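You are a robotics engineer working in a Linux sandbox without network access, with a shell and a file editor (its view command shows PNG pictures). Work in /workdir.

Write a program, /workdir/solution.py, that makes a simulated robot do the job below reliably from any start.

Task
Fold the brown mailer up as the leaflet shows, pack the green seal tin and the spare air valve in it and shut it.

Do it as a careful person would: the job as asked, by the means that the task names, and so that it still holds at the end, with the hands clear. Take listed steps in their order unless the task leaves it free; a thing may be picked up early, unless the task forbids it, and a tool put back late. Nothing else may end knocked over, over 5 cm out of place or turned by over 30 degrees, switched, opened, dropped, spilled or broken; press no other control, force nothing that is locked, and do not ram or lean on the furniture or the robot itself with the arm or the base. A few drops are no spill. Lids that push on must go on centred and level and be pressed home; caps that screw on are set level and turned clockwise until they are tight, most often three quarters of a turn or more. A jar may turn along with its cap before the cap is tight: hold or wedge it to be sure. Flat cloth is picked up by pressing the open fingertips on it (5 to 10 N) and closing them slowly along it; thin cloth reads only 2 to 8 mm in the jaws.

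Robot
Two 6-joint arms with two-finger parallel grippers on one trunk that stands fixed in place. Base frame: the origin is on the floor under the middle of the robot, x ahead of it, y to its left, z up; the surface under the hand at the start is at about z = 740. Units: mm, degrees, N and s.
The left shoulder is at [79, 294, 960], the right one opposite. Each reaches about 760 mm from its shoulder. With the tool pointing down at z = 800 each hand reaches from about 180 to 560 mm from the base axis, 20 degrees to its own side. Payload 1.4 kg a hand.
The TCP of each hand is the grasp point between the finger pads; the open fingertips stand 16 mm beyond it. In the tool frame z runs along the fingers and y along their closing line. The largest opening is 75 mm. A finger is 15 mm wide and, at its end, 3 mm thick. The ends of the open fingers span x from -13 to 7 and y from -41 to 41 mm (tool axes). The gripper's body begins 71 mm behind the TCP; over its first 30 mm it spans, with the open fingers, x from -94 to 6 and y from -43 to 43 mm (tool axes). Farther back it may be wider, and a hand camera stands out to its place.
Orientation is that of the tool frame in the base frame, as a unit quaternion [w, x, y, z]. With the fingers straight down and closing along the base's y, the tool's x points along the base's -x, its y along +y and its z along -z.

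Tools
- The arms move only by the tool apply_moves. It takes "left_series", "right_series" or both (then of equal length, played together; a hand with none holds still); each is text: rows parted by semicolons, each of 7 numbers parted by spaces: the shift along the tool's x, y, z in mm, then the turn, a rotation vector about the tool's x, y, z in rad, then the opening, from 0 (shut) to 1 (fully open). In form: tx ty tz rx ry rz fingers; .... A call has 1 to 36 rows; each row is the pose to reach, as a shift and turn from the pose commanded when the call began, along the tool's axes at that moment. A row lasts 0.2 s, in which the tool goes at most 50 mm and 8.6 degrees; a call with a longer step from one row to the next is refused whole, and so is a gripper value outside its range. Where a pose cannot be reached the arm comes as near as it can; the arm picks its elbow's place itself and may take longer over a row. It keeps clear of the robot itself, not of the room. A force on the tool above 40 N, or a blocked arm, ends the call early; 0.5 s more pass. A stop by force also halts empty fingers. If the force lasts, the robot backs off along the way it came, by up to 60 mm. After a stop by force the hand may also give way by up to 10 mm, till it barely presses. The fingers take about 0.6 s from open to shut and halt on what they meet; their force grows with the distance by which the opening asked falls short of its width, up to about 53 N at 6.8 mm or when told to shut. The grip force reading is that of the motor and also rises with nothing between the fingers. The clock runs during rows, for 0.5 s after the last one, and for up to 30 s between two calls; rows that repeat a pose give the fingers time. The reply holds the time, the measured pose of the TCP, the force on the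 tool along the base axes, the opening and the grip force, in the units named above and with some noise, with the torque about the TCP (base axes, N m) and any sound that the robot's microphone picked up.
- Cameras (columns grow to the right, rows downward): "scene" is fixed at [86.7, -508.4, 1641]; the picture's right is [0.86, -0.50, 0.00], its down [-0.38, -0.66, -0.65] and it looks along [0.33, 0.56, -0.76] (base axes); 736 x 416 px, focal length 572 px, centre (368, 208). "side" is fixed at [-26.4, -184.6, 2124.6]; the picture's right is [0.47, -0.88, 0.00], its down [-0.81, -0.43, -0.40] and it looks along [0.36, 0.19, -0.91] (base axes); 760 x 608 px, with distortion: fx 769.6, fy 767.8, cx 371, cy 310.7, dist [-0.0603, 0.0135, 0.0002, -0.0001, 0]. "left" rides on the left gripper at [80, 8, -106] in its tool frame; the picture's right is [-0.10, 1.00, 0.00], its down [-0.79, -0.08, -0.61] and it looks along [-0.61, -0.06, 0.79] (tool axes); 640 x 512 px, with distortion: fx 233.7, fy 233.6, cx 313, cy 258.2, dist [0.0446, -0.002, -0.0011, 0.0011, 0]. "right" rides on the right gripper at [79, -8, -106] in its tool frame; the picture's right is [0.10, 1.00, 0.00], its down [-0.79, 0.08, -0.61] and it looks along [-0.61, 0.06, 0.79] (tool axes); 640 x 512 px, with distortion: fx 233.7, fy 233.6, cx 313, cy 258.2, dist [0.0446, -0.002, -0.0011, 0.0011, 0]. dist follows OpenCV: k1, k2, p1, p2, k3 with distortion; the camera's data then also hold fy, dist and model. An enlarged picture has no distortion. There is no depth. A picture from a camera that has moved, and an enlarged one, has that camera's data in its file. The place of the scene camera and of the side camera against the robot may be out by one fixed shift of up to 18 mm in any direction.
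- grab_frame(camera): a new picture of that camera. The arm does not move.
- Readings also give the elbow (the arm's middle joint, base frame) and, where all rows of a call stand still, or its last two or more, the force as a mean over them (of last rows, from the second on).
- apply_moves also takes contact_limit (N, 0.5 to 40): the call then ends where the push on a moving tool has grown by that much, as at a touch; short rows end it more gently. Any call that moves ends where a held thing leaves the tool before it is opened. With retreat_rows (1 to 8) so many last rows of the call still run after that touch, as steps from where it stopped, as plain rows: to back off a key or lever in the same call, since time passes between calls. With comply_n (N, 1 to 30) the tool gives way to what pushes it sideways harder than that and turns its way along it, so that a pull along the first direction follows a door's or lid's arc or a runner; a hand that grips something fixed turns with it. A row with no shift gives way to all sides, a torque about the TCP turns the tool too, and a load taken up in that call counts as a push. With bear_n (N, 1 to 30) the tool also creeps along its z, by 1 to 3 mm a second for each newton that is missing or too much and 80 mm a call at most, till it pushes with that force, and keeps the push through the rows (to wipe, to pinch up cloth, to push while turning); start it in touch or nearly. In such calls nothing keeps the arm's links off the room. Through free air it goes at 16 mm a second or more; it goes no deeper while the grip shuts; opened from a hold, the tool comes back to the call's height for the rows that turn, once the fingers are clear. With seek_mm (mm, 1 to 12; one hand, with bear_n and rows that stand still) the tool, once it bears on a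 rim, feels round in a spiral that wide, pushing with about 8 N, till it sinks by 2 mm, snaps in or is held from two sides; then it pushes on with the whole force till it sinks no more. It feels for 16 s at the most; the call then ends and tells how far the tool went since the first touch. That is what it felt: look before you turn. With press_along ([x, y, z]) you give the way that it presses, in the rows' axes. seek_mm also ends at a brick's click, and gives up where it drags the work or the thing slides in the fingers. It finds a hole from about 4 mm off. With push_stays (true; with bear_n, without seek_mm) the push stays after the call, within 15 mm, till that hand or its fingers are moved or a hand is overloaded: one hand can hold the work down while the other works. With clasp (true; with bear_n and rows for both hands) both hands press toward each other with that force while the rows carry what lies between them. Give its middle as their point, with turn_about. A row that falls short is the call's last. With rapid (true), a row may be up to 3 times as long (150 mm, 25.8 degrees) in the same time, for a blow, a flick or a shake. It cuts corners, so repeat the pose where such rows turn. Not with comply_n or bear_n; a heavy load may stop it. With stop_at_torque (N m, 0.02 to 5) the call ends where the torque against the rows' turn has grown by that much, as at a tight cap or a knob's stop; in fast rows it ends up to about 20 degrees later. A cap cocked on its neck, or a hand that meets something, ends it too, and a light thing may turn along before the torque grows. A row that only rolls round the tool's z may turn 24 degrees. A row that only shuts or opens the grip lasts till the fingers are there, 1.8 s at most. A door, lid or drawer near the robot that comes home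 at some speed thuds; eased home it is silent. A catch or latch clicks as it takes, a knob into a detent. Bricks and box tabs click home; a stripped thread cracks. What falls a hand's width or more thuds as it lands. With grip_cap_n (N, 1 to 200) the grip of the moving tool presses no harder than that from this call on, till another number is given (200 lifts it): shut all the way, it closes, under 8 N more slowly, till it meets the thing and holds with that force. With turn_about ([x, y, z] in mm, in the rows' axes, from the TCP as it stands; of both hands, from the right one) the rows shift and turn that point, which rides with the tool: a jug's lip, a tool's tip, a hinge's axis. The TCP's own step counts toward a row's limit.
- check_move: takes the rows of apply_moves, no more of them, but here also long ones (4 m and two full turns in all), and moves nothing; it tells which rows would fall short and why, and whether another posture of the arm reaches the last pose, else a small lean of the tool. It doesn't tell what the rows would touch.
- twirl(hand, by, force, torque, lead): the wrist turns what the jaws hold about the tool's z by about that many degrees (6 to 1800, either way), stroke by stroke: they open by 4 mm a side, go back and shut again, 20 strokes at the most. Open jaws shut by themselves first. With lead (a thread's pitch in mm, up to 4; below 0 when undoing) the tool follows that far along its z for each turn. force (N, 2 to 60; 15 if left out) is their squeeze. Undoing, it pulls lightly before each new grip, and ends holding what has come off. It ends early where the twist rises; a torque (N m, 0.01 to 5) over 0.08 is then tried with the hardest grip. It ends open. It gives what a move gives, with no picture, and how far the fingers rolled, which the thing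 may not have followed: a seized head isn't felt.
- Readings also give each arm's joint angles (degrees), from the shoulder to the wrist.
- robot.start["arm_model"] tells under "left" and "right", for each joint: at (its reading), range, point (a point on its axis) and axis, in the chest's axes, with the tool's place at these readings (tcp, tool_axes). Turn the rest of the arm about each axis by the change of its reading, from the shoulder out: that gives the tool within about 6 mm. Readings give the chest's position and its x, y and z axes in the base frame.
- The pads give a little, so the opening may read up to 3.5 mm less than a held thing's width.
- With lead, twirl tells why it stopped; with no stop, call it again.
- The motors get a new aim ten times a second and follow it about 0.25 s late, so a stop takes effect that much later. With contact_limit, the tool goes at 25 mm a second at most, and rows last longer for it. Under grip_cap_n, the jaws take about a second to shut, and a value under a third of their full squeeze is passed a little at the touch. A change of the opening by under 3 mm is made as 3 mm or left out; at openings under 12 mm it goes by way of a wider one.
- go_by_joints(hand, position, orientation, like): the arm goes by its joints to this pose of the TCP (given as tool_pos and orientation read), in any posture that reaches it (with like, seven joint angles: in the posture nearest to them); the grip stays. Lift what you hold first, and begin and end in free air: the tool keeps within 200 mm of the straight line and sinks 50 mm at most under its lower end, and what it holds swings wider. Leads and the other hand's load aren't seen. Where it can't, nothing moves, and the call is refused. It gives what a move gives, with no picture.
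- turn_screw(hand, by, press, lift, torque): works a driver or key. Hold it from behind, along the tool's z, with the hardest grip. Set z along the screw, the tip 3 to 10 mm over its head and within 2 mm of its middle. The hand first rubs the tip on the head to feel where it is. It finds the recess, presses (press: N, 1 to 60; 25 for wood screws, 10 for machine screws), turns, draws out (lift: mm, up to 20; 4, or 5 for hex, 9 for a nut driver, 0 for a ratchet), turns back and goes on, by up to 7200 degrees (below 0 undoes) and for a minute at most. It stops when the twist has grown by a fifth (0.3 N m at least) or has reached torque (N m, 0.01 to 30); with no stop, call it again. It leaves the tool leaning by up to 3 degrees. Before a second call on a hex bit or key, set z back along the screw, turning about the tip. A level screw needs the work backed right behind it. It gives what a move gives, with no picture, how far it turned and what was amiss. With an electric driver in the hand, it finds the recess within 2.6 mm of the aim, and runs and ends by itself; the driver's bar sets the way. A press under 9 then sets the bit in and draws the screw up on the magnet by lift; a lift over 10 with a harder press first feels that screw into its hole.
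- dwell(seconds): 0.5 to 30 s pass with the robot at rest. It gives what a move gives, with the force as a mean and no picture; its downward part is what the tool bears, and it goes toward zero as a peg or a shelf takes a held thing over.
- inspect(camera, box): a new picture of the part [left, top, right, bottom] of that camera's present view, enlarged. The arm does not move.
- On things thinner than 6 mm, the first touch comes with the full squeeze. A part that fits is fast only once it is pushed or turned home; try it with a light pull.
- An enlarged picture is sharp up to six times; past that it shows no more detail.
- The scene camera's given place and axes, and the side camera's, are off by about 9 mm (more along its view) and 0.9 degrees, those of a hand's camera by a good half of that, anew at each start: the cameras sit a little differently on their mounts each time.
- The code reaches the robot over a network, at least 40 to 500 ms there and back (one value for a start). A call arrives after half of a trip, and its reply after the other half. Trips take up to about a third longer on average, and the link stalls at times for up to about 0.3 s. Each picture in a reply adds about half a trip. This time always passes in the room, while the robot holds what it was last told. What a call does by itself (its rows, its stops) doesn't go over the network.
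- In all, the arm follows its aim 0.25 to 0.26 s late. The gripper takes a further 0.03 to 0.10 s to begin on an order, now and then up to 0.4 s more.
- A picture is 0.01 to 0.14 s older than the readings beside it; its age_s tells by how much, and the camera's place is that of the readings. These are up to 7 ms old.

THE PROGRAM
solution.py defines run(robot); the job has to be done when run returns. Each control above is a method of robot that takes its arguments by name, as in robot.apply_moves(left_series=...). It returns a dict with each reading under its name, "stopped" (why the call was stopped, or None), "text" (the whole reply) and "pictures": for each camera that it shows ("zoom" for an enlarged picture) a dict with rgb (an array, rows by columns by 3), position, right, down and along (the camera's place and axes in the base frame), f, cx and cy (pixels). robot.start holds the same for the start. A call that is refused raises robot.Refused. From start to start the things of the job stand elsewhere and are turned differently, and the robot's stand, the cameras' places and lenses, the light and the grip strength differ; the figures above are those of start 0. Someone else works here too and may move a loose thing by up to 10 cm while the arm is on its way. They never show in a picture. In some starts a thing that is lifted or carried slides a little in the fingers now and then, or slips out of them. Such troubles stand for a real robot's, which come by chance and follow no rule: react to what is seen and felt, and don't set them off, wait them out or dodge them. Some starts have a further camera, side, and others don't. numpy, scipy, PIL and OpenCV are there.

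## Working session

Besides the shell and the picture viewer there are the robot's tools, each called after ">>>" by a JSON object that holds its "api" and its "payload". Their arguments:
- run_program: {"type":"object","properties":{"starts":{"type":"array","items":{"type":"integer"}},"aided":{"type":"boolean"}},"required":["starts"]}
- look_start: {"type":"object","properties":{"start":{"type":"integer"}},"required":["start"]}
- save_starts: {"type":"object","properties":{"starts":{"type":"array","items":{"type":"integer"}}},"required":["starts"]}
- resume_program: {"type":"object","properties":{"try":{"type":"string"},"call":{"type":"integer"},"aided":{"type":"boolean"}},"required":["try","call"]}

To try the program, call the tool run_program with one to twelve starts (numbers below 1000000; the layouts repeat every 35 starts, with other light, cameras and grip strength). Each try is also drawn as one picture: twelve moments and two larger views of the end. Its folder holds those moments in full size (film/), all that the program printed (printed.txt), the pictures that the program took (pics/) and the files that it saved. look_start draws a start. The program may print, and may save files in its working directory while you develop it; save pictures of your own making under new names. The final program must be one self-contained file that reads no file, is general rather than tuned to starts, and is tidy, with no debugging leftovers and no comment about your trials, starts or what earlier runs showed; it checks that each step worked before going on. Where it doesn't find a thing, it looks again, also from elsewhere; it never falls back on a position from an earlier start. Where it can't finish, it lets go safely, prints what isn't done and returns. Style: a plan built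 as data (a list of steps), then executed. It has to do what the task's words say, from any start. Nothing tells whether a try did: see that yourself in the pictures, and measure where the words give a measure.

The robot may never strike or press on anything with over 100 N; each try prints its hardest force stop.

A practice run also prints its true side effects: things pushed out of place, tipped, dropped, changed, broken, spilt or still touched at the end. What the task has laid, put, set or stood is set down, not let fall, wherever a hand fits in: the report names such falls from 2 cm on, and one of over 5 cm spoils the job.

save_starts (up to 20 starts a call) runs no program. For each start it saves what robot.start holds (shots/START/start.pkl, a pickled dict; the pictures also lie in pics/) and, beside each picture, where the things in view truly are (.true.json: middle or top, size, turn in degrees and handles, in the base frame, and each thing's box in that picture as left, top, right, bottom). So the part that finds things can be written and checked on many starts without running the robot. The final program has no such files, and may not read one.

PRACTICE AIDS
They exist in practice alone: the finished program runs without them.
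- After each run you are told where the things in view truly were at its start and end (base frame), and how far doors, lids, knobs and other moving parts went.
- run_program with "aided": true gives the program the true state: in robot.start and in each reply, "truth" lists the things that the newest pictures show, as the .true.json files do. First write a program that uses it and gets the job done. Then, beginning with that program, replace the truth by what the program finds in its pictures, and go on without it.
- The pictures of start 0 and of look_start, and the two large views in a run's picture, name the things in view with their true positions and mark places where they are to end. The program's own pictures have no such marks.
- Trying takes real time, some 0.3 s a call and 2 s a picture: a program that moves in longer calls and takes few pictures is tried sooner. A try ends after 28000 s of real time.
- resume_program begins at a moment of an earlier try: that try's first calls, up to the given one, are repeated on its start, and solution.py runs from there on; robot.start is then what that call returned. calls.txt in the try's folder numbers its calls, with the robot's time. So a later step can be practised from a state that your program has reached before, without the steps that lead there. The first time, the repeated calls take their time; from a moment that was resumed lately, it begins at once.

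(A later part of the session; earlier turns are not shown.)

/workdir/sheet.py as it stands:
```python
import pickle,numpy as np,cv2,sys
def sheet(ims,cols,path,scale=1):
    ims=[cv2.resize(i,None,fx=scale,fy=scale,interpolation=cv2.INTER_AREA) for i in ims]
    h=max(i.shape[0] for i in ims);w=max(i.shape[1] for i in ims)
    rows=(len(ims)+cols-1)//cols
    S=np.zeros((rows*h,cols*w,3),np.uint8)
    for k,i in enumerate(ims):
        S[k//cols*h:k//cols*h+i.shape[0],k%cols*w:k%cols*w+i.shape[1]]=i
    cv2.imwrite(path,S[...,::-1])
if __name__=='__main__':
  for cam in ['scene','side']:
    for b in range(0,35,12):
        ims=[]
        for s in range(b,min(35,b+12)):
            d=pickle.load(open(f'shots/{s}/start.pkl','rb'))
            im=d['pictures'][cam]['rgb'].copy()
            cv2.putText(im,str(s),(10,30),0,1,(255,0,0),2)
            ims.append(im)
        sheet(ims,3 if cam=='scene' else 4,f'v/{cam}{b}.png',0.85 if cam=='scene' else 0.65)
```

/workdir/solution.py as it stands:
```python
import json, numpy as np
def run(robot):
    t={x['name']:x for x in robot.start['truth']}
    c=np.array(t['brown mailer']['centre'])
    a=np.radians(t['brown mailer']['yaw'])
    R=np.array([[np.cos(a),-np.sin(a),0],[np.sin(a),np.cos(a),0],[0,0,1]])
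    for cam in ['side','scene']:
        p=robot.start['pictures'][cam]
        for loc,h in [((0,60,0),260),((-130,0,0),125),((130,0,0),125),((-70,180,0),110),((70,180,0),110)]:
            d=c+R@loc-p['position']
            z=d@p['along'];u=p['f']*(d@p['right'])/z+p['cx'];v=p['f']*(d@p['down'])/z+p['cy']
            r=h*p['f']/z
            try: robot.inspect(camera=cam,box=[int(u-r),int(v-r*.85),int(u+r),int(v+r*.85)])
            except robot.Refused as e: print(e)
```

View /workdir/v/a.png

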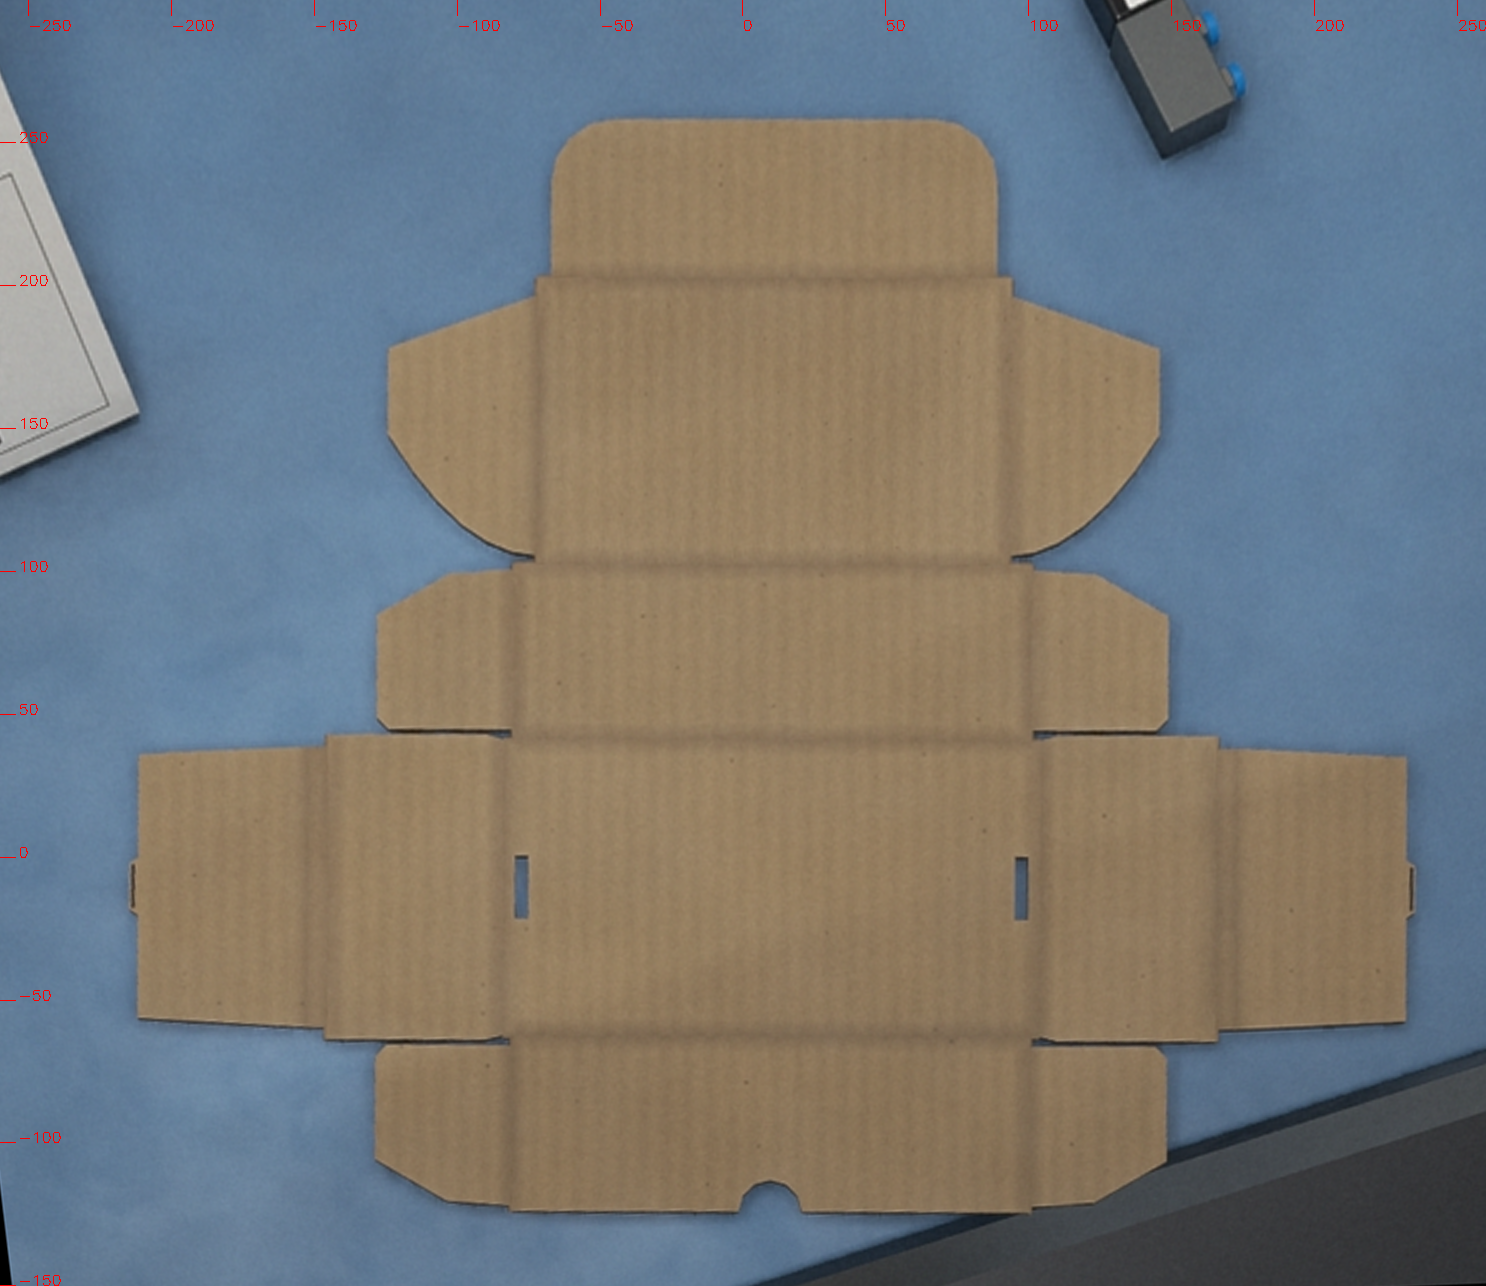

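```bash
cd /workdir; mkdir -p src; cat > src/base0.py <<'E'
import json, pickle, numpy as np, cv2
from scipy.spatial.transform import Rotation as Rot
np.set_printoptions(precision=1,suppress=True,linewidth=200)
def rv(v): return Rot.from_rotvec(v).as_matrix()
def logr(R): return Rot.from_matrix(R).as_rotvec()
def q2R(q): return Rot.from_quat([q[1],q[2],q[3],q[0]]).as_matrix()
def R2q(R):
    q=Rot.from_matrix(R).as_quat(); return [float(q[3]),float(q[0]),float(q[1]),float(q[2])]
def Rz(d): return rv([0,0,np.radians(d)])
def Rx(d): return rv([np.radians(d),0,0])
def Ry(d): return rv([0,np.radians(d),0])
DOWN=np.diag([-1.,1,-1])
A=lambda *a: np.array(a,float)
class Bot:
    def __init__(s,robot,cmd=None):
        s.r=robot; s.last=robot.start; s.truth={}; s.log=[]
        s.cmd={h:[s.pos(h),s.rot(h),s.last[h+'_finger_gap']/75] for h in ('left','right')}
        if cmd: s.cmd=cmd
        s.take(robot.start)
    def pos(s,h): return np.array(s.last[h+'_tool_pos'])
    def rot(s,h): return q2R(s.last[h+'_orientation'])
    def take(s,r):
        if 'left_tool_pos' in r: s.last=r
        for t in r.get('truth',[]): s.truth[t['name'].replace('brown mailer ','')]=t
        s.log.append({k:v for k,v in r.items() if k!='pictures'})
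        return r
    def angles(s):
        return ' '.join(f"{''.join(w[0] for w in n.split())}={t['now']:.0f}" for n,t in sorted(s.truth.items()) if 'now' in t)
    def rep(s,h,tag=''):
        p,R,g=s.cmd[h]
        print(tag,h[0],'cmd',p,'err',s.pos(h)-p,'rot',np.degrees(logr(s.rot(h)@R.T)),'F',s.last[h+'_wrist_force'],'gap',s.last[h+'_finger_gap'],s.last['stopped'] or '')
    def go(s,step=20,ang=6,hold=0,**kw):
        paths={h:kw.pop(h) for h in ('left','right') if h in kw}
        paths={h:(v if isinstance(v,list) else [v]) for h,v in paths.items()}
        n=max(len(v) for v in paths.values())
        rows={h:[] for h in paths}; cur={h:list(s.cmd[h]) for h in paths}
        for i in range(n):
            tg={}
            for h,v in paths.items():
                w=v[min(i,len(v)-1)]; w=list(w)+[None]*(3-len(w))
                tg[h]=[cur[h][k] if w[k] is None else w[k] for k in range(3)]
            m=max(1,*[int(np.ceil(max(np.linalg.norm(tg[h][0]-cur[h][0])/step,np.degrees(np.linalg.norm(logr(cur[h][1].T@tg[h][1])))/ang))) for h in paths])
            for h in paths:
                w=logr(cur[h][1].T@tg[h][1])
                for j in range(1,m+1):
                    f=j/m
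                    rows[h].append([cur[h][0]+(tg[h][0]-cur[h][0])*f,cur[h][1]@rv(w*f),cur[h][2]+(tg[h][2]-cur[h][2])*f])
            cur=tg
        for h in paths: rows[h]+=[rows[h][-1]]*hold
        N=len(next(iter(rows.values())))
        i=0
        while i<N:
            j=min(N,i+36)
            for h in paths:
                R0=s.cmd[h][1]
                for k in range(i+1,j):
                    if np.linalg.norm(logr(R0.T@rows[h][k][1]))>2.6: j=k;break
            args={}
            for h in paths:
                p0,R0,_=s.cmd[h]
                args[h+'_series']='; '.join(' '.join(f'{x:.4f}' for x in [*(R0.T@(p-p0)),*logr(R0.T@R),min(1,max(0,g))]) for p,R,g in rows[h][i:j])
            r=s.take(s.r.apply_moves(**args,**kw))
            for h in paths: s.cmd[h]=list(rows[h][j-1])
            if r['stopped']:
                for h in paths: s.cmd[h][0]=s.pos(h); s.cmd[h][1]=s.rot(h)
                break
            i=j
        return r
    def joints(s,h,p,R):
        r=s.take(s.r.go_by_joints(hand=h,position=[float(x) for x in p],orientation=R2q(R)))
        s.cmd[h][0]=np.array(p,float); s.cmd[h][1]=R
        return r
    def zoom(s,cam,P,half):
        p=s.r.start['pictures'][cam] if cam in s.r.start['pictures'] else s.cams[cam]
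        d=np.array(P)-p['position']
        z=d@p['along'];u=p['f']*(d@p['right'])/z+p['cx'];v=p['f']*(d@p['down'])/z+p['cy']
        r=half*p['f']/z
        W,H=(760,608) if cam=='side' else (736,416)
        return s.take(s.r.inspect(camera=cam,box=[int(max(0,u-r*W/H)),int(max(0,v-r)),int(min(W,u+r*W/H)),int(min(H,v+r))]))
E
cat > src/e1.py <<'E'
def run(robot):
    b=Bot(robot)
    h='left'
    for p in [(330,200,900),(400,200,900),(400,130,900),(400,130,850),(400,130,900),(350,130,900),(350,200,900)]:
        r=b.go(left=(A(*p),DOWN)); b.rep(h)
    print(r['text'])
    for i in range(6):
        b.go(left=(b.cmd[h][0]+A(2,0,0),)); b.rep(h,'dx')
    r=b.joints(h,(400,200,900),DOWN); b.rep(h,'joints'); print(r['text'][:300])
    for y in (0,45,90,-90):
        b.go(left=(A(400,200,880),Rz(y)@DOWN,1)); b.rep(h,f'yaw{y}')
        b.zoom('side',A(400,200,950),130); b.zoom('scene',A(400,200,950),130)
    b.go(left=(A(400,200,880),DOWN,0),hold=3)
    b.zoom('side',A(400,200,950),130); b.zoom('scene',A(400,200,950),130)
    r=robot.grab_frame(camera='left'); print(r['text'],r.keys())
    b.go(left=(A(420,80,790),DOWN,0))
    for z in range(770,725,-4):
        b.go(left=(A(420,80,z),DOWN,0),hold=2); b.rep(h,'z')
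    for d in range(0,40,5):
        b.go(left=(A(420,80+d,730),DOWN,0),hold=2); b.rep(h,'y'); print(b.truth['brown mailer'])
    b.go(left=(A(420,120,800),DOWN,0)); b.rep(h)
    r=b.go(left=(A(420,120,730),DOWN,0),contact_limit=5); b.rep(h); print(r['text'])
    b.go(left=(b.cmd[h][0]+A(0,0,50),)); b.rep(h)
    print(robot.check_move(left_series='300 0 0 0 0 0 0; -400 0 0 0 0 0 0')['text'])
E
cat src/base0.py src/e1.py > solution.py
```

```text
(no output)
```

>>> {"api": "run_program", "payload": {"starts": [23], "aided": true}}

```text
start 23: the program ran to its end; ended at 68 s after 56 calls; force stops 0; side effects: none; picture: runs/005_start23/film.png
truly, at the start (base frame, mm): brown mailer middle [352.0, 67.0, 741.0], turned -2.0 degrees; green seal tin middle [358.0, 433.0, 748.0], turned 112.0 degrees; brown mailer inside top [352.0, 71.0, 743.0], turned -2.0 degrees; spare air valve middle [497.0, -167.0, 749.0], turned -153.0 degrees; brown mailer tuck flap middle [362.0, 306.0, 741.0], turned to -0.0 degrees (shut 90.0, open 0.0); brown mailer lid middle [359.0, 230.0, 741.0], turned to -0.0 degrees (shut 90.0, open 0.0); brown mailer left lid wing middle [254.0, 234.0, 741.0], turned to 0.0 degrees (shut 90.0, open 0.0); brown mailer left front ear middle [237.0, -9.0, 741.0], turned to -0.0 degrees (shut 90.0, open 0.0); brown mailer front wall middle [349.0, -14.0, 741.0], turned to 0.0 degrees (shut 90.0, open 0.0); brown mailer back wall middle [355.0, 150.0, 741.0], turned to -0.0 degrees (shut 90.0, open 0.0); brown mailer left back ear middle [243.0, 152.0, 741.0], turned to 0.0 degrees (shut 90.0, open 0.0); brown mailer left outer wall middle [228.0, 72.0, 741.0], turned to -0.0 degrees (shut 90.0, open 0.0); brown mailer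 right lid wing middle [463.0, 226.0, 741.0], turned to 0.0 degrees (shut 90.0, open 0.0); brown mailer left wall top middle [194.0, 74.0, 741.0], turned to -0.0 degrees (shut 90.0, open 0.0); brown mailer left inner wall middle [161.0, 75.0, 741.0], turned to -0.0 degrees (shut 90.0, open 0.0); brown mailer right back ear middle [468.0, 144.0, 741.0], turned to 0.0 degrees (shut 90.0, open 0.0)
truly, at the end (base frame, mm): brown mailer middle [353.0, 74.0, 742.0], turned -1.0 degrees; green seal tin middle [358.0, 433.0, 748.0], turned 112.0 degrees; brown mailer inside top [353.0, 78.0, 743.0], turned -1.0 degrees; spare air valve middle [497.0, -167.0, 749.0], turned -153.0 degrees; brown mailer right back ear middle [467.0, 152.0, 742.0], turned to 0.0 degrees (shut 90.0, open 0.0); brown mailer back wall middle [355.0, 156.0, 742.0], turned to 0.0 degrees (shut 90.0, open 0.0); brown mailer right outer wall middle [477.0, 72.0, 742.0], turned to 0.0 degrees (shut 90.0, open 0.0); brown mailer right wall top middle [511.0, 71.0, 742.0], turned to 0.0 degrees (shut 90.0, open 0.0); brown mailer right lid wing middle [460.0, 234.0, 742.0], turned to 0.0 degrees (shut 90.0, open 0.0); brown mailer lid middle [356.0, 236.0, 742.0], turned to -0.0 degrees (shut 90.0, open 0.0); brown mailer right inner wall middle [544.0, 70.0, 742.0], turned to 0.0 degrees (shut 90.0, open 0.0); brown mailer right front ear middle [464.0, -9.0, 742.0], turned to 0.0 degrees (shut 90.0, open 0.0); brown mailer front wall middle [352.0, -8.0, 742.0], turned to 0.0 degrees (shut 90.0, open 0.0); brown mailer left back ear middle [242.0, 156.0, 742.0], turned to 0.0 degrees (shut 90.0, open 0.0); brown mailer left outer wall middle [229.0, 76.0, 742.0], turned to 0.0 degrees (shut 90.0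, open 0.0); brown mailer tuck flap middle [357.0, 313.0, 742.0], turned to -0.0 degrees (shut 90.0, open 0.0)
truly, parts that move: brown mailer tuck flap turns from 90 (shut) to 0 (open) degrees: -0 at the start, -0 to -0 on the way, -0 at the end; brown mailer lid turns from 90 (shut) to 0 (open) degrees: -0 at the start, -0 to -0 on the way, -0 at the end; brown mailer left lid wing turns from 90 (shut) to 0 (open) degrees: 0 at the start, 0 to 0 on the way, 0 at the end; brown mailer left front ear turns from 90 (shut) to 0 (open) degrees: -0 at the start, -0 to -0 on the way, -0 at the end; brown mailer front wall turns from 90 (shut) to 0 (open) degrees: 0 at the start, 0 to 0 on the way, 0 at the end; brown mailer back wall turns from 90 (shut) to 0 (open) degrees: -0 at the start, -0 to -0 on the way, 0 at the end; brown mailer left back ear turns from 90 (shut) to 0 (open) degrees: 0 at the start, 0 to 0 on the way, 0 at the end; brown mailer left outer wall turns from 90 (shut) to 0 (open) degrees: -0 at the start, -0 to -0 on the way, 0 at the end
 743.0]}
y l cmd [420. 100. 730.] err [ -5.  -14.3  20.2] rot [-4.2  2.1  0.6] F [1.4, -3.3, 30.7] gap 0.0 
{'name': 'brown mailer', 'centre': [352.0, 67.0, 741.0], 'size': [186.0, 103.0, 3.0], 'yaw': -2.0, 'tilt': 0, 'foot_top_z': [740.0, 743.0]}
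y l cmd [420. 105. 730.] err [ -4.8 -18.4  20.2] rot [-5.4  2.3  0.7] F [3.2, -3.8, 30.3] gap 0.0 
{'name': 'brown mailer', 'centre': [352.0, 67.0, 741.0], 'size': [186.0, 103.0, 3.0], 'yaw': -2.0, 'tilt': 0, 'foot_top_z': [740.0, 743.0]}
y l cmd [420. 110. 730.] err [ -4.5 -22.8  20.5] rot [-6.8  2.2  0.9] F [2.2, -4.8, 29.5] gap 0.0 
{'name': 'brown mailer', 'centre': [352.0, 67.0, 741.0], 'size': [186.0, 103.0, 3.0], 'yaw': -2.0, 'tilt': 0, 'foot_top_z': [740.0, 743.0]}
y l cmd [420. 115. 730.] err [ -4.5 -26.9  20.2] rot [-7.7  2.4  1.1] F [2.2, -5.7, 30.0] gap 0.0 
{'name': 'brown mailer', 'centre': [352.0, 67.0, 741.0], 'size': [186.0, 103.0, 3.0], 'yaw': -2.0, 'tilt': 0, 'foot_top_z': [740.0, 743.0]}
 l cmd [420. 120. 800.] err [ 1.3 -2.3 -4. ] rot [-0.6 -0.2  0.2] F [0.8, -0.9, -3.8] gap 0.0 
 l cmd [417.2 118.5 759.4] err [0. 0. 0.] rot [0. 0. 0.] F [6.8, -3.1, 0.9] gap 0.0 stopped in row 4 (left hand): the force on the tool changed by as much as was asked; the commanded pose now lies on the row's line, as far along as the tool got
clock: 66.7
left_tool_pos: [417.2, 118.5, 759.4]
left_orientation: [-0.003, 0.0, 1.0, -0.003]
left_wrist_force: [6.8, -3.1, 0.9]
left_torque: [0.04, 0.04, 0.03]
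left_finger_gap: 0.0
left_grip_force: 45.4
left_joint angles: [24.2, 50.6, 0.0, 83.7, 46.0, 89.5, 24.2]
left_elbow: [264.0, 207.8, 1128.1]
right_tool_pos: [273.3, -22.3, 984.4]
right_orientation: [0.003, -0.004, 1.0, 0.002]
right_wrist_force: [-1.0, -0.9, 0.1]
right_torque: [0.01, 0.04, 0.01]
right_finger_gap: 75.0
right_grip_force: 0.1
right_joint angles: [47.3, 23.7, 0.0, 74.8, 81.1, 90.1, 46.7]
right_elbow: [145.1, -206.9, 1202.0]
left joints allow a turn about the tool's z of: [150.0, -90.0]
chest position: [-0.1, -0.2, 959.9]
chest axes: [[1.0, 0.0, 0.0001], [0.0, 1.0, 0.0], [-0.0001, 0.0, 1.0]]
stopped in row 4 (left hand): the force on the tool changed by as much as was asked; the commanded pose now lies on the row's line, as far along as the tool got
 l cmd [417.2 118.5 809.4] err [ 2.8 -0.7 -4. ] rot [-0.2 -0.6  0.1] F [-0.2, -0.4, -3.4] gap 0.0 
left hand would fall short: row 1, 2 (row 1: the arm would meet the robot's body; short by 51.0 mm and 0.0 degrees; no clear posture reaches the last pose from here)
```

```bash
cd /workdir; grep -v -e "^left" -e "^right" -e "^chest" -e "^{" runs/005_start23/printed.txt | head -45 | cut -c1-150; python3 - <<'E'
import cv2,glob
from sheet import sheet
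fs=sorted(glob.glob('runs/005_start23/pics/*.png'))
print([f[-13:] for f in fs])
fs=[f for f in fs if 'zoom' in f]
sheet([cv2.imread(f)[...,::-1] for f in fs[::2]]+[cv2.imread(sorted(glob.glob('runs/005_start23/pics/*left.png'))[-1])[...,::-1]],3,'v/a.png',.85)
E
```

```text
 l cmd [330. 200. 900.] err [-4.  -0.3  0. ] rot [-0.2  0.6 -1. ] F [-6.0, 1.2, -1.8] gap 75.0 
 l cmd [400. 200. 900.] err [ 1.8 -3.6 -1.1] rot [-0.5 -0.9  0.5] F [-6.2, 0.9, -1.0] gap 75.0 
 l cmd [400. 130. 900.] err [ 0.9 -0.6  0.5] rot [-0.6 -0.5 -0.8] F [-7.6, 3.1, -2.1] gap 75.0 
 l cmd [400. 130. 850.] err [-3.8  0.1  1.7] rot [-0.1  0.6 -0.5] F [-0.5, 0.2, 3.0] gap 75.0 
 l cmd [400. 130. 900.] err [ 1.5 -1.  -4. ] rot [-0.5 -0.3 -0.3] F [-0.2, 0.3, -2.7] gap 75.0 
 l cmd [350. 130. 900.] err [-2.8  1.2 -1.2] rot [ 0.1  1.1 -0.5] F [7.0, -3.2, 0.0] gap 75.0 
 l cmd [350. 200. 900.] err [-1.5 -0.6 -1.3] rot [0.  0.7 0.9] F [6.9, -2.4, -0.1] gap 75.0 
clock: 9.7
dx l cmd [352. 200. 900.] err [-1.9  0.2 -1.2] rot [-0.1  0.5  0.3] F [-3.5, 0.2, -1.8] gap 75.0 
dx l cmd [354. 200. 900.] err [-0.4 -0.8  0.2] rot [-0.2 -0.   0.5] F [-7.2, 2.1, -1.1] gap 75.0 
dx l cmd [356. 200. 900.] err [ 0.4 -1.   0.3] rot [-0.3 -0.1  0.5] F [-6.0, 1.7, -1.1] gap 75.0 
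dx l cmd [358. 200. 900.] err [ 0.4 -0.9  0.2] rot [-0.3 -0.3  0.3] F [-6.7, 2.0, -0.5] gap 75.0 
dx l cmd [360. 200. 900.] err [ 0.2 -1.1  0.5] rot [-0.3 -0.3  0.3] F [-6.7, 1.1, -0.2] gap 75.0 
dx l cmd [362. 200. 900.] err [ 0.7 -1.1  0.7] rot [-0.3 -0.3  0.3] F [-7.4, 2.0, -0.2] gap 75.0 
joints l cmd [400. 200. 900.] err [ 2.6 -1.6  0. ] rot [-0.3 -0.9  0.5] F [-6.3, 0.6, -0.4] gap 75.0 
clock: 15.8
yaw0 l cmd [400. 200. 880.] err [-3.4  0.1  2.5] rot [0.  0.7 0.3] F [-1.3, -0.2, 3.6] gap 75.0 
yaw45 l cmd [400. 200. 880.] err [-1.7  0.2 -1. ] rot [-0.1  0.7 -1.4] F [7.2, -2.7, -0.5] gap 75.0 
yaw90 l cmd [400. 200. 880.] err [-3.6  0.  -0.8] rot [ 0.   0.6 -1.5] F [5.2, -0.9, 0.3] gap 75.0 
yaw-90 l cmd [400. 200. 880.] err [-2.4  1.2 -1.6] rot [0.1 0.7 1.5] F [5.5, -2.1, -0.2] gap 75.0 
taken dict_keys(['stopped', 'text', 'taken', 'truth', 'pictures'])
z l cmd [420.  80. 770.] err [-0.9 -1.4  3.8] rot [-0.3  0.1 -0.5] F [0.5, 0.5, 2.2] gap 0.0 
z l cmd [420.  80. 766.] err [-0.6 -1.3  3.6] rot [-0.3  0.2 -0.5] F [-2.9, 1.1, 2.7] gap 0.0 
z l cmd [420.  80. 762.] err [-0.3 -1.6  3. ] rot [-0.3  0.1 -0.5] F [0.5, -0.7, 2.9] gap 0.0 
z l cmd [420.  80. 758.] err [-1.  -1.1  3.5] rot [-0.5  0.1 -0.5] F [-0.3, 0.7, 2.8] gap 0.0 
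z l cmd [420.  80. 754.] err [-1.3 -0.6  4.9] rot [-0.3  0.2 -0.5] F [-2.1, 1.8, 7.0] gap 0.0 
z l cmd [420.  80. 750.] err [-1.5 -0.4  8.2] rot [-0.2  0.3 -0.5] F [-0.6, 0.4, 11.1] gap 0.0 
z l cmd [420.  80. 746.] err [-1.6 -0.3 11.5] rot [-0.3  0.5 -0.3] F [-3.3, 2.8, 17.1] gap 0.0 
z l cmd [420.  80. 742.] err [-2.2 -0.8 14.8] rot [-0.5  0.8 -0.3] F [-1.3, 1.1, 23.1] gap 0.0 
z l cmd [420.  80. 738.] err [-3.7 -0.2 17.6] rot [-0.3  1.1 -0.5] F [-0.1, 1.8, 27.4] gap 0.0 
z l cmd [420.  80. 734.] err [-5.1  0.5 18.6] rot [-0.2  1.7 -0.3] F [0.4, 1.7, 30.6] gap 0.0 
z l cmd [420.  80. 730.] err [-6.2  1.2 20.1] rot [-0.1  2.1 -0.3] F [1.1, 1.2, 32.8] gap 0.0 
z l cmd [420.  80. 726.] err [-6.5  1.4 23.6] rot [-0.2  2.3 -0.3] F [3.9, 0.3, 37.4] gap 0.0 
y l cmd [420.  80. 730.] err [-6.3  1.  20.4] rot [-0.2  2.3 -0.3] F [4.1, 1.6, 32.9] gap 0.0 
y l cmd [420.  85. 730.] err [-6.1 -3.2 20.3] rot [-1.   1.9 -0.2] F [3.1, -0.7, 31.0] gap 0.0 
y l cmd [420.  90. 730.] err [-5.9 -7.  20. ] rot [-2.4  2.2  0. ] F [4.3, -2.3, 33.4] gap 0.0 
y l cmd [420.  95. 730.] err [ -5.2 -10.   20.1] rot [-3.2  2.1  0.3] F [3.6, -1.9, 31.8] gap 0.0 
y l cmd [420. 100. 730.] err [ -5.  -14.3  20.2] rot [-4.2  2.1  0.6] F [1.4, -3.3, 30.7] gap 0.0 
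y l cmd [420. 105. 730.] err [ -4.8 -18.4  20.2] rot [-5.4  2.3  0.7] F [3.2, -3.8, 30.3] gap 0.0 
y l cmd [420. 110. 730.] err [ -4.5 -22.8  20.5] rot [-6.8  2.2  0.9] F [2.2, -4.8, 29.5] gap 0.0 
y l cmd [420. 115. 730.] err [ -4.5 -26.9  20.2] rot [-7.7  2.4  1.1] F [2.2, -5.7, 30.0] gap 0.0 
 l cmd [420. 120. 800.] err [ 1.3 -2.3 -4. ] rot [-0.6 -0.2  0.2] F [0.8, -0.9, -3.8] gap 0.0 
 l cmd [417.2 118.5 759.4] err [0. 0. 0.] rot [0. 0. 0.] F [6.8, -3.1, 0.9] gap 0.0 stopped in row 4 (left hand): the force on the tool changed by as 
clock: 66.7
stopped in row 4 (left hand): the force on the tool changed by as much as was asked; the commanded pose now lies on the row's line, as far along as th
['/000_left.png', '000_right.png', '000_scene.png', '/000_side.png', '/019_zoom.png', '/020_zoom.png', '/022_zoom.png', '/023_zoom.png', '/026_zoom.png', '/027_zoom.png', '/031_zoom.png', '/032_zoom.png', '/035_zoom.png', '/036_zoom.png', '/037_left.png']
```

View /workdir/v/a.png

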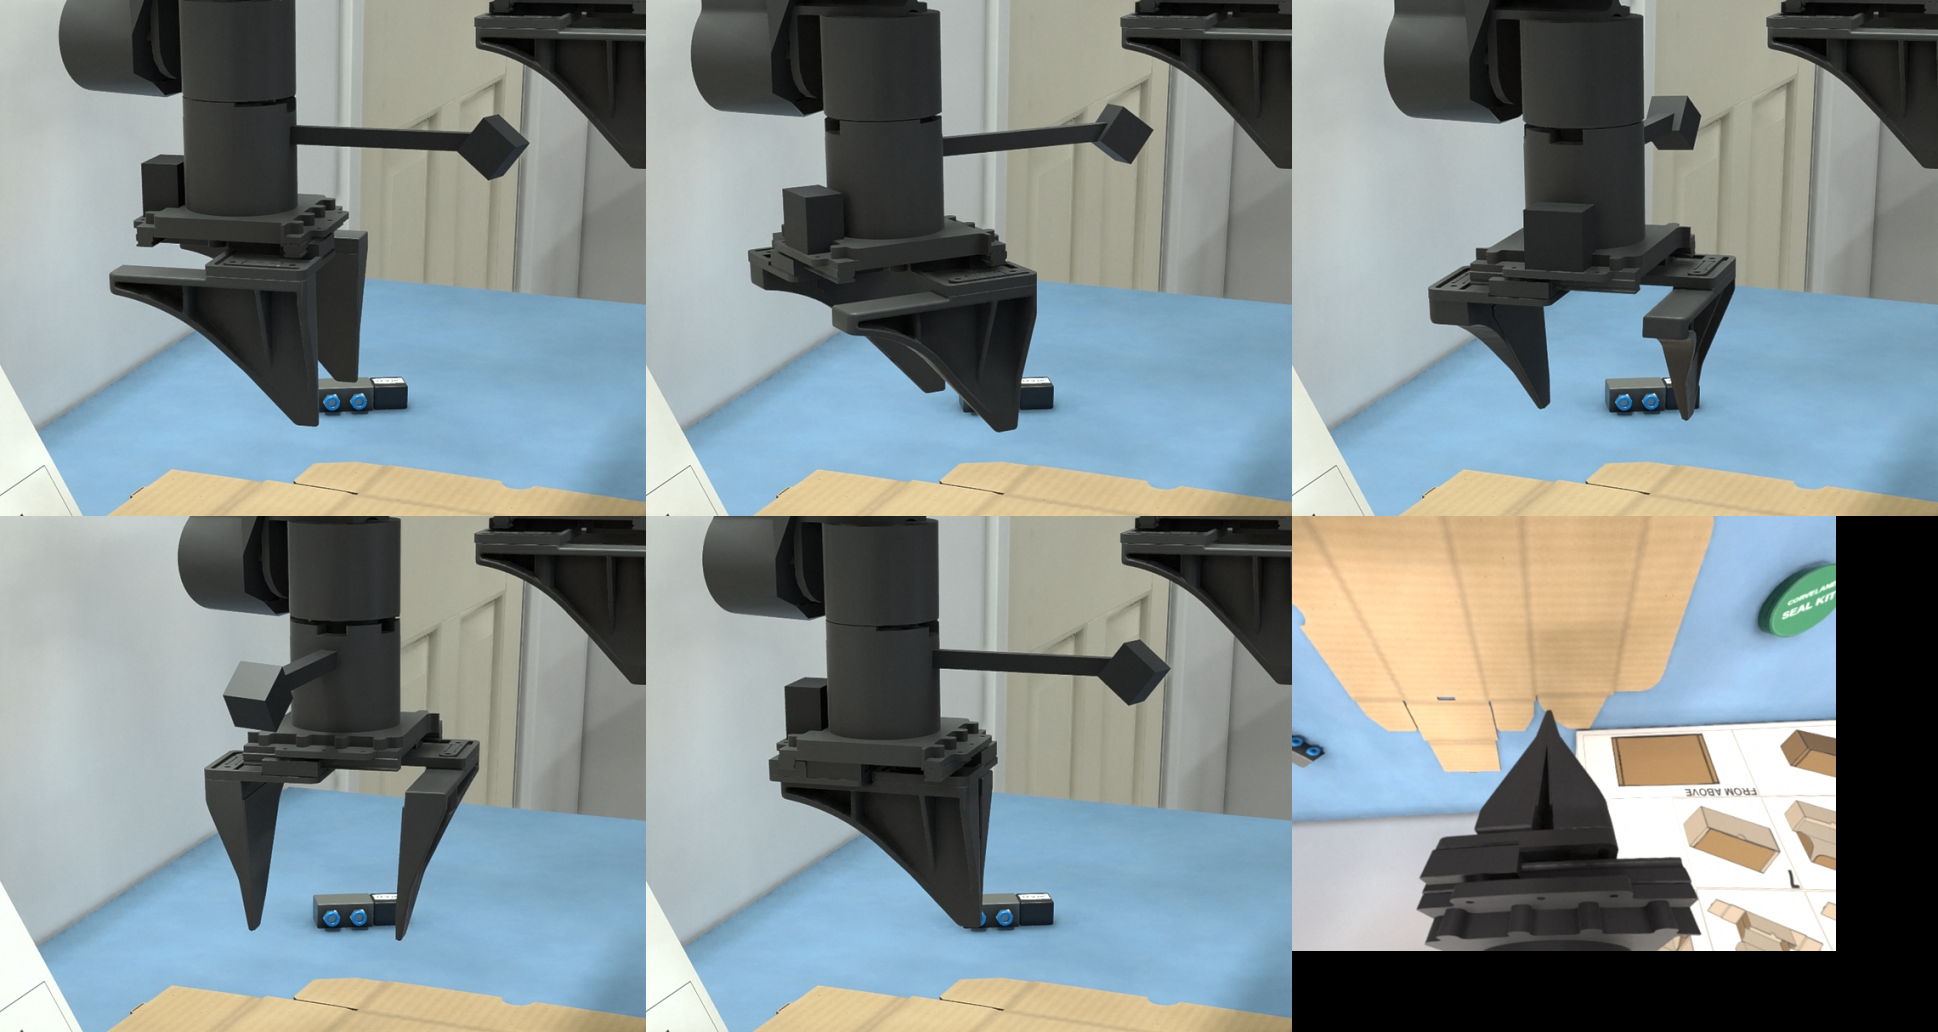

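```bash
cd /workdir; cat > src/e2.py <<'E'
def run(robot):
    b=Bot(robot)
    t=b.truth['brown mailer']; C=A(*t['centre'][:2],740); M=Rz(t['yaw'])
    W=lambda x,y,z: C+M@A(x,y,z)
    Rl=M@Rz(90)@DOWN
    def st(tag):
        b.rep('left',tag); a=b.angles()
        b.take(robot.grab_frame(camera='scene')); print('    ',b.angles(),b.truth['brown mailer']['centre'],b.truth['brown mailer']['tilt'], 'stale' if a!=b.angles() else '')
    b.go(left=(W(-245,0,150),Rl,0),right=(W(0,0,150),Rl,0))
    b.go(left=(W(-245,0,30),Rl,0),right=(W(0,0,30),Rl,0))
    b.go(left=(W(-245,0,11),Rl,0),right=(W(0,0,5),Rl,0),step=5,hold=2)
    b.rep('right'); st('down')
    b.go(left=(W(-205,0,11),),step=4,hold=2); st('push')
    for a in (5,10,20,30,45,60,75,90):
        r=np.radians(a); L=112
        b.go(left=(W(-93-L*np.cos(r),0,11+L*np.sin(r)),),step=4,hold=2); st(f'a{a}')
    b.go(left=(W(-200,0,200),)); st('rel')
    b.take(robot.dwell(seconds=5)); st('wait')
E
cat src/base0.py src/e2.py > solution.py
```

```text
(no output)
```

>>> {"api": "run_program", "payload": {"starts": [1], "aided": true}}

```text
start 1: the program ran to its end; ended at 40 s after 26 calls; force stops 0; side effects: parcel is still touched; picture: runs/006_start1/film.png
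truly, at the start (base frame, mm): brown mailer middle [463.0, 10.0, 741.0], turned -89.0 degrees; green seal tin middle [416.0, 336.0, 748.0], turned -95.0 degrees; brown mailer inside top [467.0, 10.0, 743.0], turned -89.0 degrees; spare air valve middle [572.0, -295.0, 749.0], turned 50.0 degrees; brown mailer left front ear middle [381.0, 121.0, 741.0], turned to -0.0 degrees (shut 90.0, open 0.0); brown mailer left wall top middle [461.0, 168.0, 741.0], turned to -0.0 degrees (shut 90.0, open 0.0); brown mailer left outer wall middle [461.0, 134.0, 741.0], turned to -0.0 degrees (shut 90.0, open 0.0); brown mailer left inner wall middle [461.0, 201.0, 741.0], turned to -0.0 degrees (shut 90.0, open 0.0); brown mailer front wall middle [381.0, 9.0, 741.0], turned to 0.0 degrees (shut 90.0, open 0.0); brown mailer left back ear middle [542.0, 123.0, 741.0], turned to 0.0 degrees (shut 90.0, open 0.0); brown mailer right front ear middle [383.0, -104.0, 741.0], turned to -0.0 degrees (shut 90.0, open 0.0); brown mailer back wall middle [545.0, 11.0, 741.0], turned to -0.0 degrees (shut 90.0, open 0.0); brown mailer right inner wall middle [465.0, -181.0, 741.0], turned to -0.0 degrees (shut 90.0, open 0.0); brown mailer right outer wall middle [464.0, -114.0, 741.0], turned to -0.0 degrees (shut 90.0, open 0.0); brown mailer left lid wing middle [624.0, 116.0, 741.0], turned to 0.0 degrees (shut 90.0, open 0.0); brown mailer right wall top middle [464.0, -148.0, 741.0], turned to -0.0 degrees (shut 90.0, open 0.0)
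truly, at the end (base frame, mm): brown mailer middle [463.0, 10.0, 741.0], turned -89.0 degrees; green seal tin middle [416.0, 336.0, 748.0], turned -95.0 degrees; brown mailer inside top [467.0, 10.0, 743.0], turned -89.0 degrees; spare air valve middle [572.0, -295.0, 749.0], turned 50.0 degrees; brown mailer right outer wall middle [464.0, -114.0, 741.0], turned to 0.0 degrees (shut 90.0, open 0.0); brown mailer right front ear middle [383.0, -104.0, 741.0], turned to 0.0 degrees (shut 90.0, open 0.0); brown mailer front wall middle [381.0, 9.0, 741.0], turned to 0.0 degrees (shut 90.0, open 0.0); brown mailer right wall top middle [464.0, -148.0, 741.0], turned to -0.0 degrees (shut 90.0, open 0.0); brown mailer right back ear middle [544.0, -102.0, 741.0], turned to 0.0 degrees (shut 90.0, open 0.0); brown mailer back wall middle [545.0, 11.0, 741.0], turned to -0.0 degrees (shut 90.0, open 0.0); brown mailer right inner wall middle [465.0, -181.0, 741.0], turned to -0.0 degrees (shut 90.0, open 0.0); brown mailer right lid wing middle [626.0, -93.0, 741.0], turned to 0.0 degrees (shut 90.0, open 0.0); brown mailer left front ear middle [381.0, 121.0, 742.0], turned to -0.0 degrees (shut 90.0, open 0.0); brown mailer left outer wall middle [461.0, 134.0, 741.0], turned to -0.0 degrees (shut 90.0, open 0.0); brown mailer lid middle [625.0, 12.0, 741.0], turned to -0.0 degrees (shut 90.0, open 0.0); brown mailer left back ear middle [542.0, 123.0, 742.0], turned to -0.0 degrees (shut 90.0, open 0.0)
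truly, parts that move: brown mailer left front ear turns from 90 (shut) to 0 (open) degrees: -0 at the start, -0 to -0 on the way, -0 at the end; brown mailer left wall top turns from 90 (shut) to 0 (open) degrees: -0 at the start, -0 to -0 on the way, -0 at the end; brown mailer left outer wall turns from 90 (shut) to 0 (open) degrees: -0 at the start, -0 to -0 on the way, -0 at the end; brown mailer left inner wall turns from 90 (shut) to 0 (open) degrees: -0 at the start, -0 to -0 on the way, -0 at the end; brown mailer front wall turns from 90 (shut) to 0 (open) degrees: 0 at the start, 0 to 0 on the way, 0 at the end; brown mailer left back ear turns from 90 (shut) to 0 (open) degrees: 0 at the start, 0 to 0 on the way, -0 at the end; brown mailer right front ear turns from 90 (shut) to 0 (open) degrees: -0 at the start, -0 to -0 on the way, 0 at the end; brown mailer back wall turns from 90 (shut) to 0 (open) degrees: -0 at the start, -0 to -0 on the way, -0 at the end
lbe=-0 lfe=-0 liw=-0 llw=0 low=-0 lwt=-0 rbe=0 rfe=0 riw=-0 row=0 rwt=-0 [463.0, 10.0, 741.0] 0 
push l cmd [459.4 215.  751. ] err [-10.3  -6.8  10. ] rot [-0.2 -0.5 -0.5] F [-7.6, 2.1, 3.0] gap 0.0 
     bw=-0 fw=0 lbe=-0 lfe=-0 liw=-0 llw=0 low=-0 lwt=-0 rbe=0 rfe=0 riw=-0 row=0 rwt=-0 [463.0, 10.0, 741.0] 0 
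a5 l cmd [459.4 214.5 760.8] err [-12.2  -6.1   5.8] rot [-0.   0.3 -0.5] F [0.8, 1.6, -3.4] gap 0.0 
     bw=-0 fw=0 lbe=-0 lfe=-0 liw=-0 llw=0 low=-0 lwt=-0 rbe=0 rfe=0 riw=-0 row=0 rwt=-0 [463.0, 10.0, 741.0] 0 
a10 l cmd [459.5 213.3 770.4] err [-12.8  -6.2   6.1] rot [-0.   0.2 -0.5] F [0.7, 0.3, -4.2] gap 0.0 
     bw=-0 fw=0 lbe=-0 lfe=-0 liw=-0 llw=0 low=-0 lwt=-0 rbe=0 rfe=0 riw=-0 row=0 rwt=-0 [463.0, 10.0, 741.0] 0 
a20 l cmd [459.5 208.2 789.3] err [-11.9  -5.9   6.5] rot [-0.1  0.1 -0.5] F [4.4, 0.4, -4.7] gap 0.0 
     bw=-0 fw=0 lbe=-0 lfe=-0 liw=-0 llw=0 low=-0 lwt=-0 rbe=0 rfe=0 riw=-0 row=0 rwt=-0 [463.0, 10.0, 741.0] 0 
a30 l cmd [459.7 200.  807. ] err [-12.3  -6.8   5.7] rot [-0.1  0.2 -0.5] F [0.5, 0.9, -4.8] gap 0.0 
     bw=-0 fw=0 lbe=-0 lfe=-0 liw=-0 llw=0 low=-0 lwt=-0 rbe=0 rfe=0 riw=-0 row=0 rwt=-0 [463.0, 10.0, 741.0] 0 
a45 l cmd [460.  182.2 830.2] err [-12.2  -6.5   5.9] rot [-0.1  0.2 -0.5] F [2.0, 0.7, -3.2] gap 0.0 
     bw=-0 fw=0 lbe=-0 lfe=-0 liw=-0 llw=0 low=-0 lwt=-0 rbe=0 rfe=0 riw=-0 row=0 rwt=-0 [463.0, 10.0, 741.0] 0 
a60 l cmd [460.4 159.  848. ] err [-11.1  -7.1  10. ] rot [-0.3 -0.3 -0.5] F [-9.4, 3.7, 0.0] gap 0.0 
     bw=-0 fw=0 lbe=-0 lfe=-0 liw=-0 llw=0 low=-0 lwt=-0 rbe=0 rfe=0 riw=-0 row=0 rwt=-0 [463.0, 10.0, 741.0] 0 
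a75 l cmd [460.9 132.  859.2] err [-11.2  -7.7   9.7] rot [-0.5 -0.3 -0.5] F [-9.8, 4.9, -1.3] gap 0.0 
     bw=-0 fw=0 lbe=-0 lfe=-0 liw=-0 llw=0 low=-0 lwt=-0 rbe=0 rfe=0 riw=-0 row=0 rwt=-0 [463.0, 10.0, 741.0] 0 
a90 l cmd [461.4 103.  863. ] err [-11.6  -7.2  10. ] rot [-0.5 -0.3 -0.5] F [-10.7, 6.8, -1.1] gap 0.0 
     bw=-0 fw=0 lbe=-0 lfe=-0 liw=-0 llw=0 low=-0 lwt=-0 rbe=0 rfe=0 riw=-0 row=0 rwt=-0 [463.0, 10.0, 741.0] 0 
rel l cmd [459.5 210.  940. ] err [-10.4  -8.4   5.4] rot [-0.1 -0.1  0.7] F [1.2, 0.2, -2.9] gap 0.0 
     bw=-0 fw=0 lbe=-0 lfe=-0 liw=-0 llw=0 low=-0 lwt=-0 l=-0 rbe=0 rfe=0 riw=-0 rlw=0 row=0 rwt=-0 [463.0, 10.0, 741.0] 0 
wait l cmd [459.5 210.  940. ] err [-11.1  -7.7   6.1] rot [-0.   0.1  0.4] F [1.2, -0.5, -1.7] gap 0.0 
     bw=-0 fw=0 lbe=-0 lfe=-0 liw=-0 llw=0 low=-0 lwt=-0 l=-0 rbe=0 rfe=0 riw=-0 rlw=0 row=0 rwt=-0 [463.0, 10.0, 741.0] 0
```

```bash
cd /workdir; head -4 runs/006_start1/printed.txt | cut -c1-200; cat runs/006_start1/calls.txt | head -5
```

```text
 r cmd [463.  10. 745.] err [-16.3 -57.6  14.5] rot [0.2 0.2 0. ] F [-7.2, -3.3, 12.3] gap 0.0 
down l cmd [458.7 255.  751. ] err [-11.9  -7.3  11.1] rot [-0.  -0.   0.4] F [-1.8, -0.4, 2.8] gap 0.0 
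     bw=-0 fw=0 lbe=-0 lfe=-0 liw=-0 llw=0 low=-0 lwt=-0 rbe=0 rfe=0 riw=-0 row=0 rwt=-0 [463.0, 10.0, 741.0] 0 
push l cmd [459.4 215.  751. ] err [-10.3  -6.8  10. ] rot [-0.2 -0.5 -0.5] F [-7.6, 2.1, 3.0] gap 0.0 
1 6.4 s apply_moves
2 8.3 s apply_moves
3 10.3 s apply_moves
4 10.4 s grab_frame
5 13.5 s apply_moves
```

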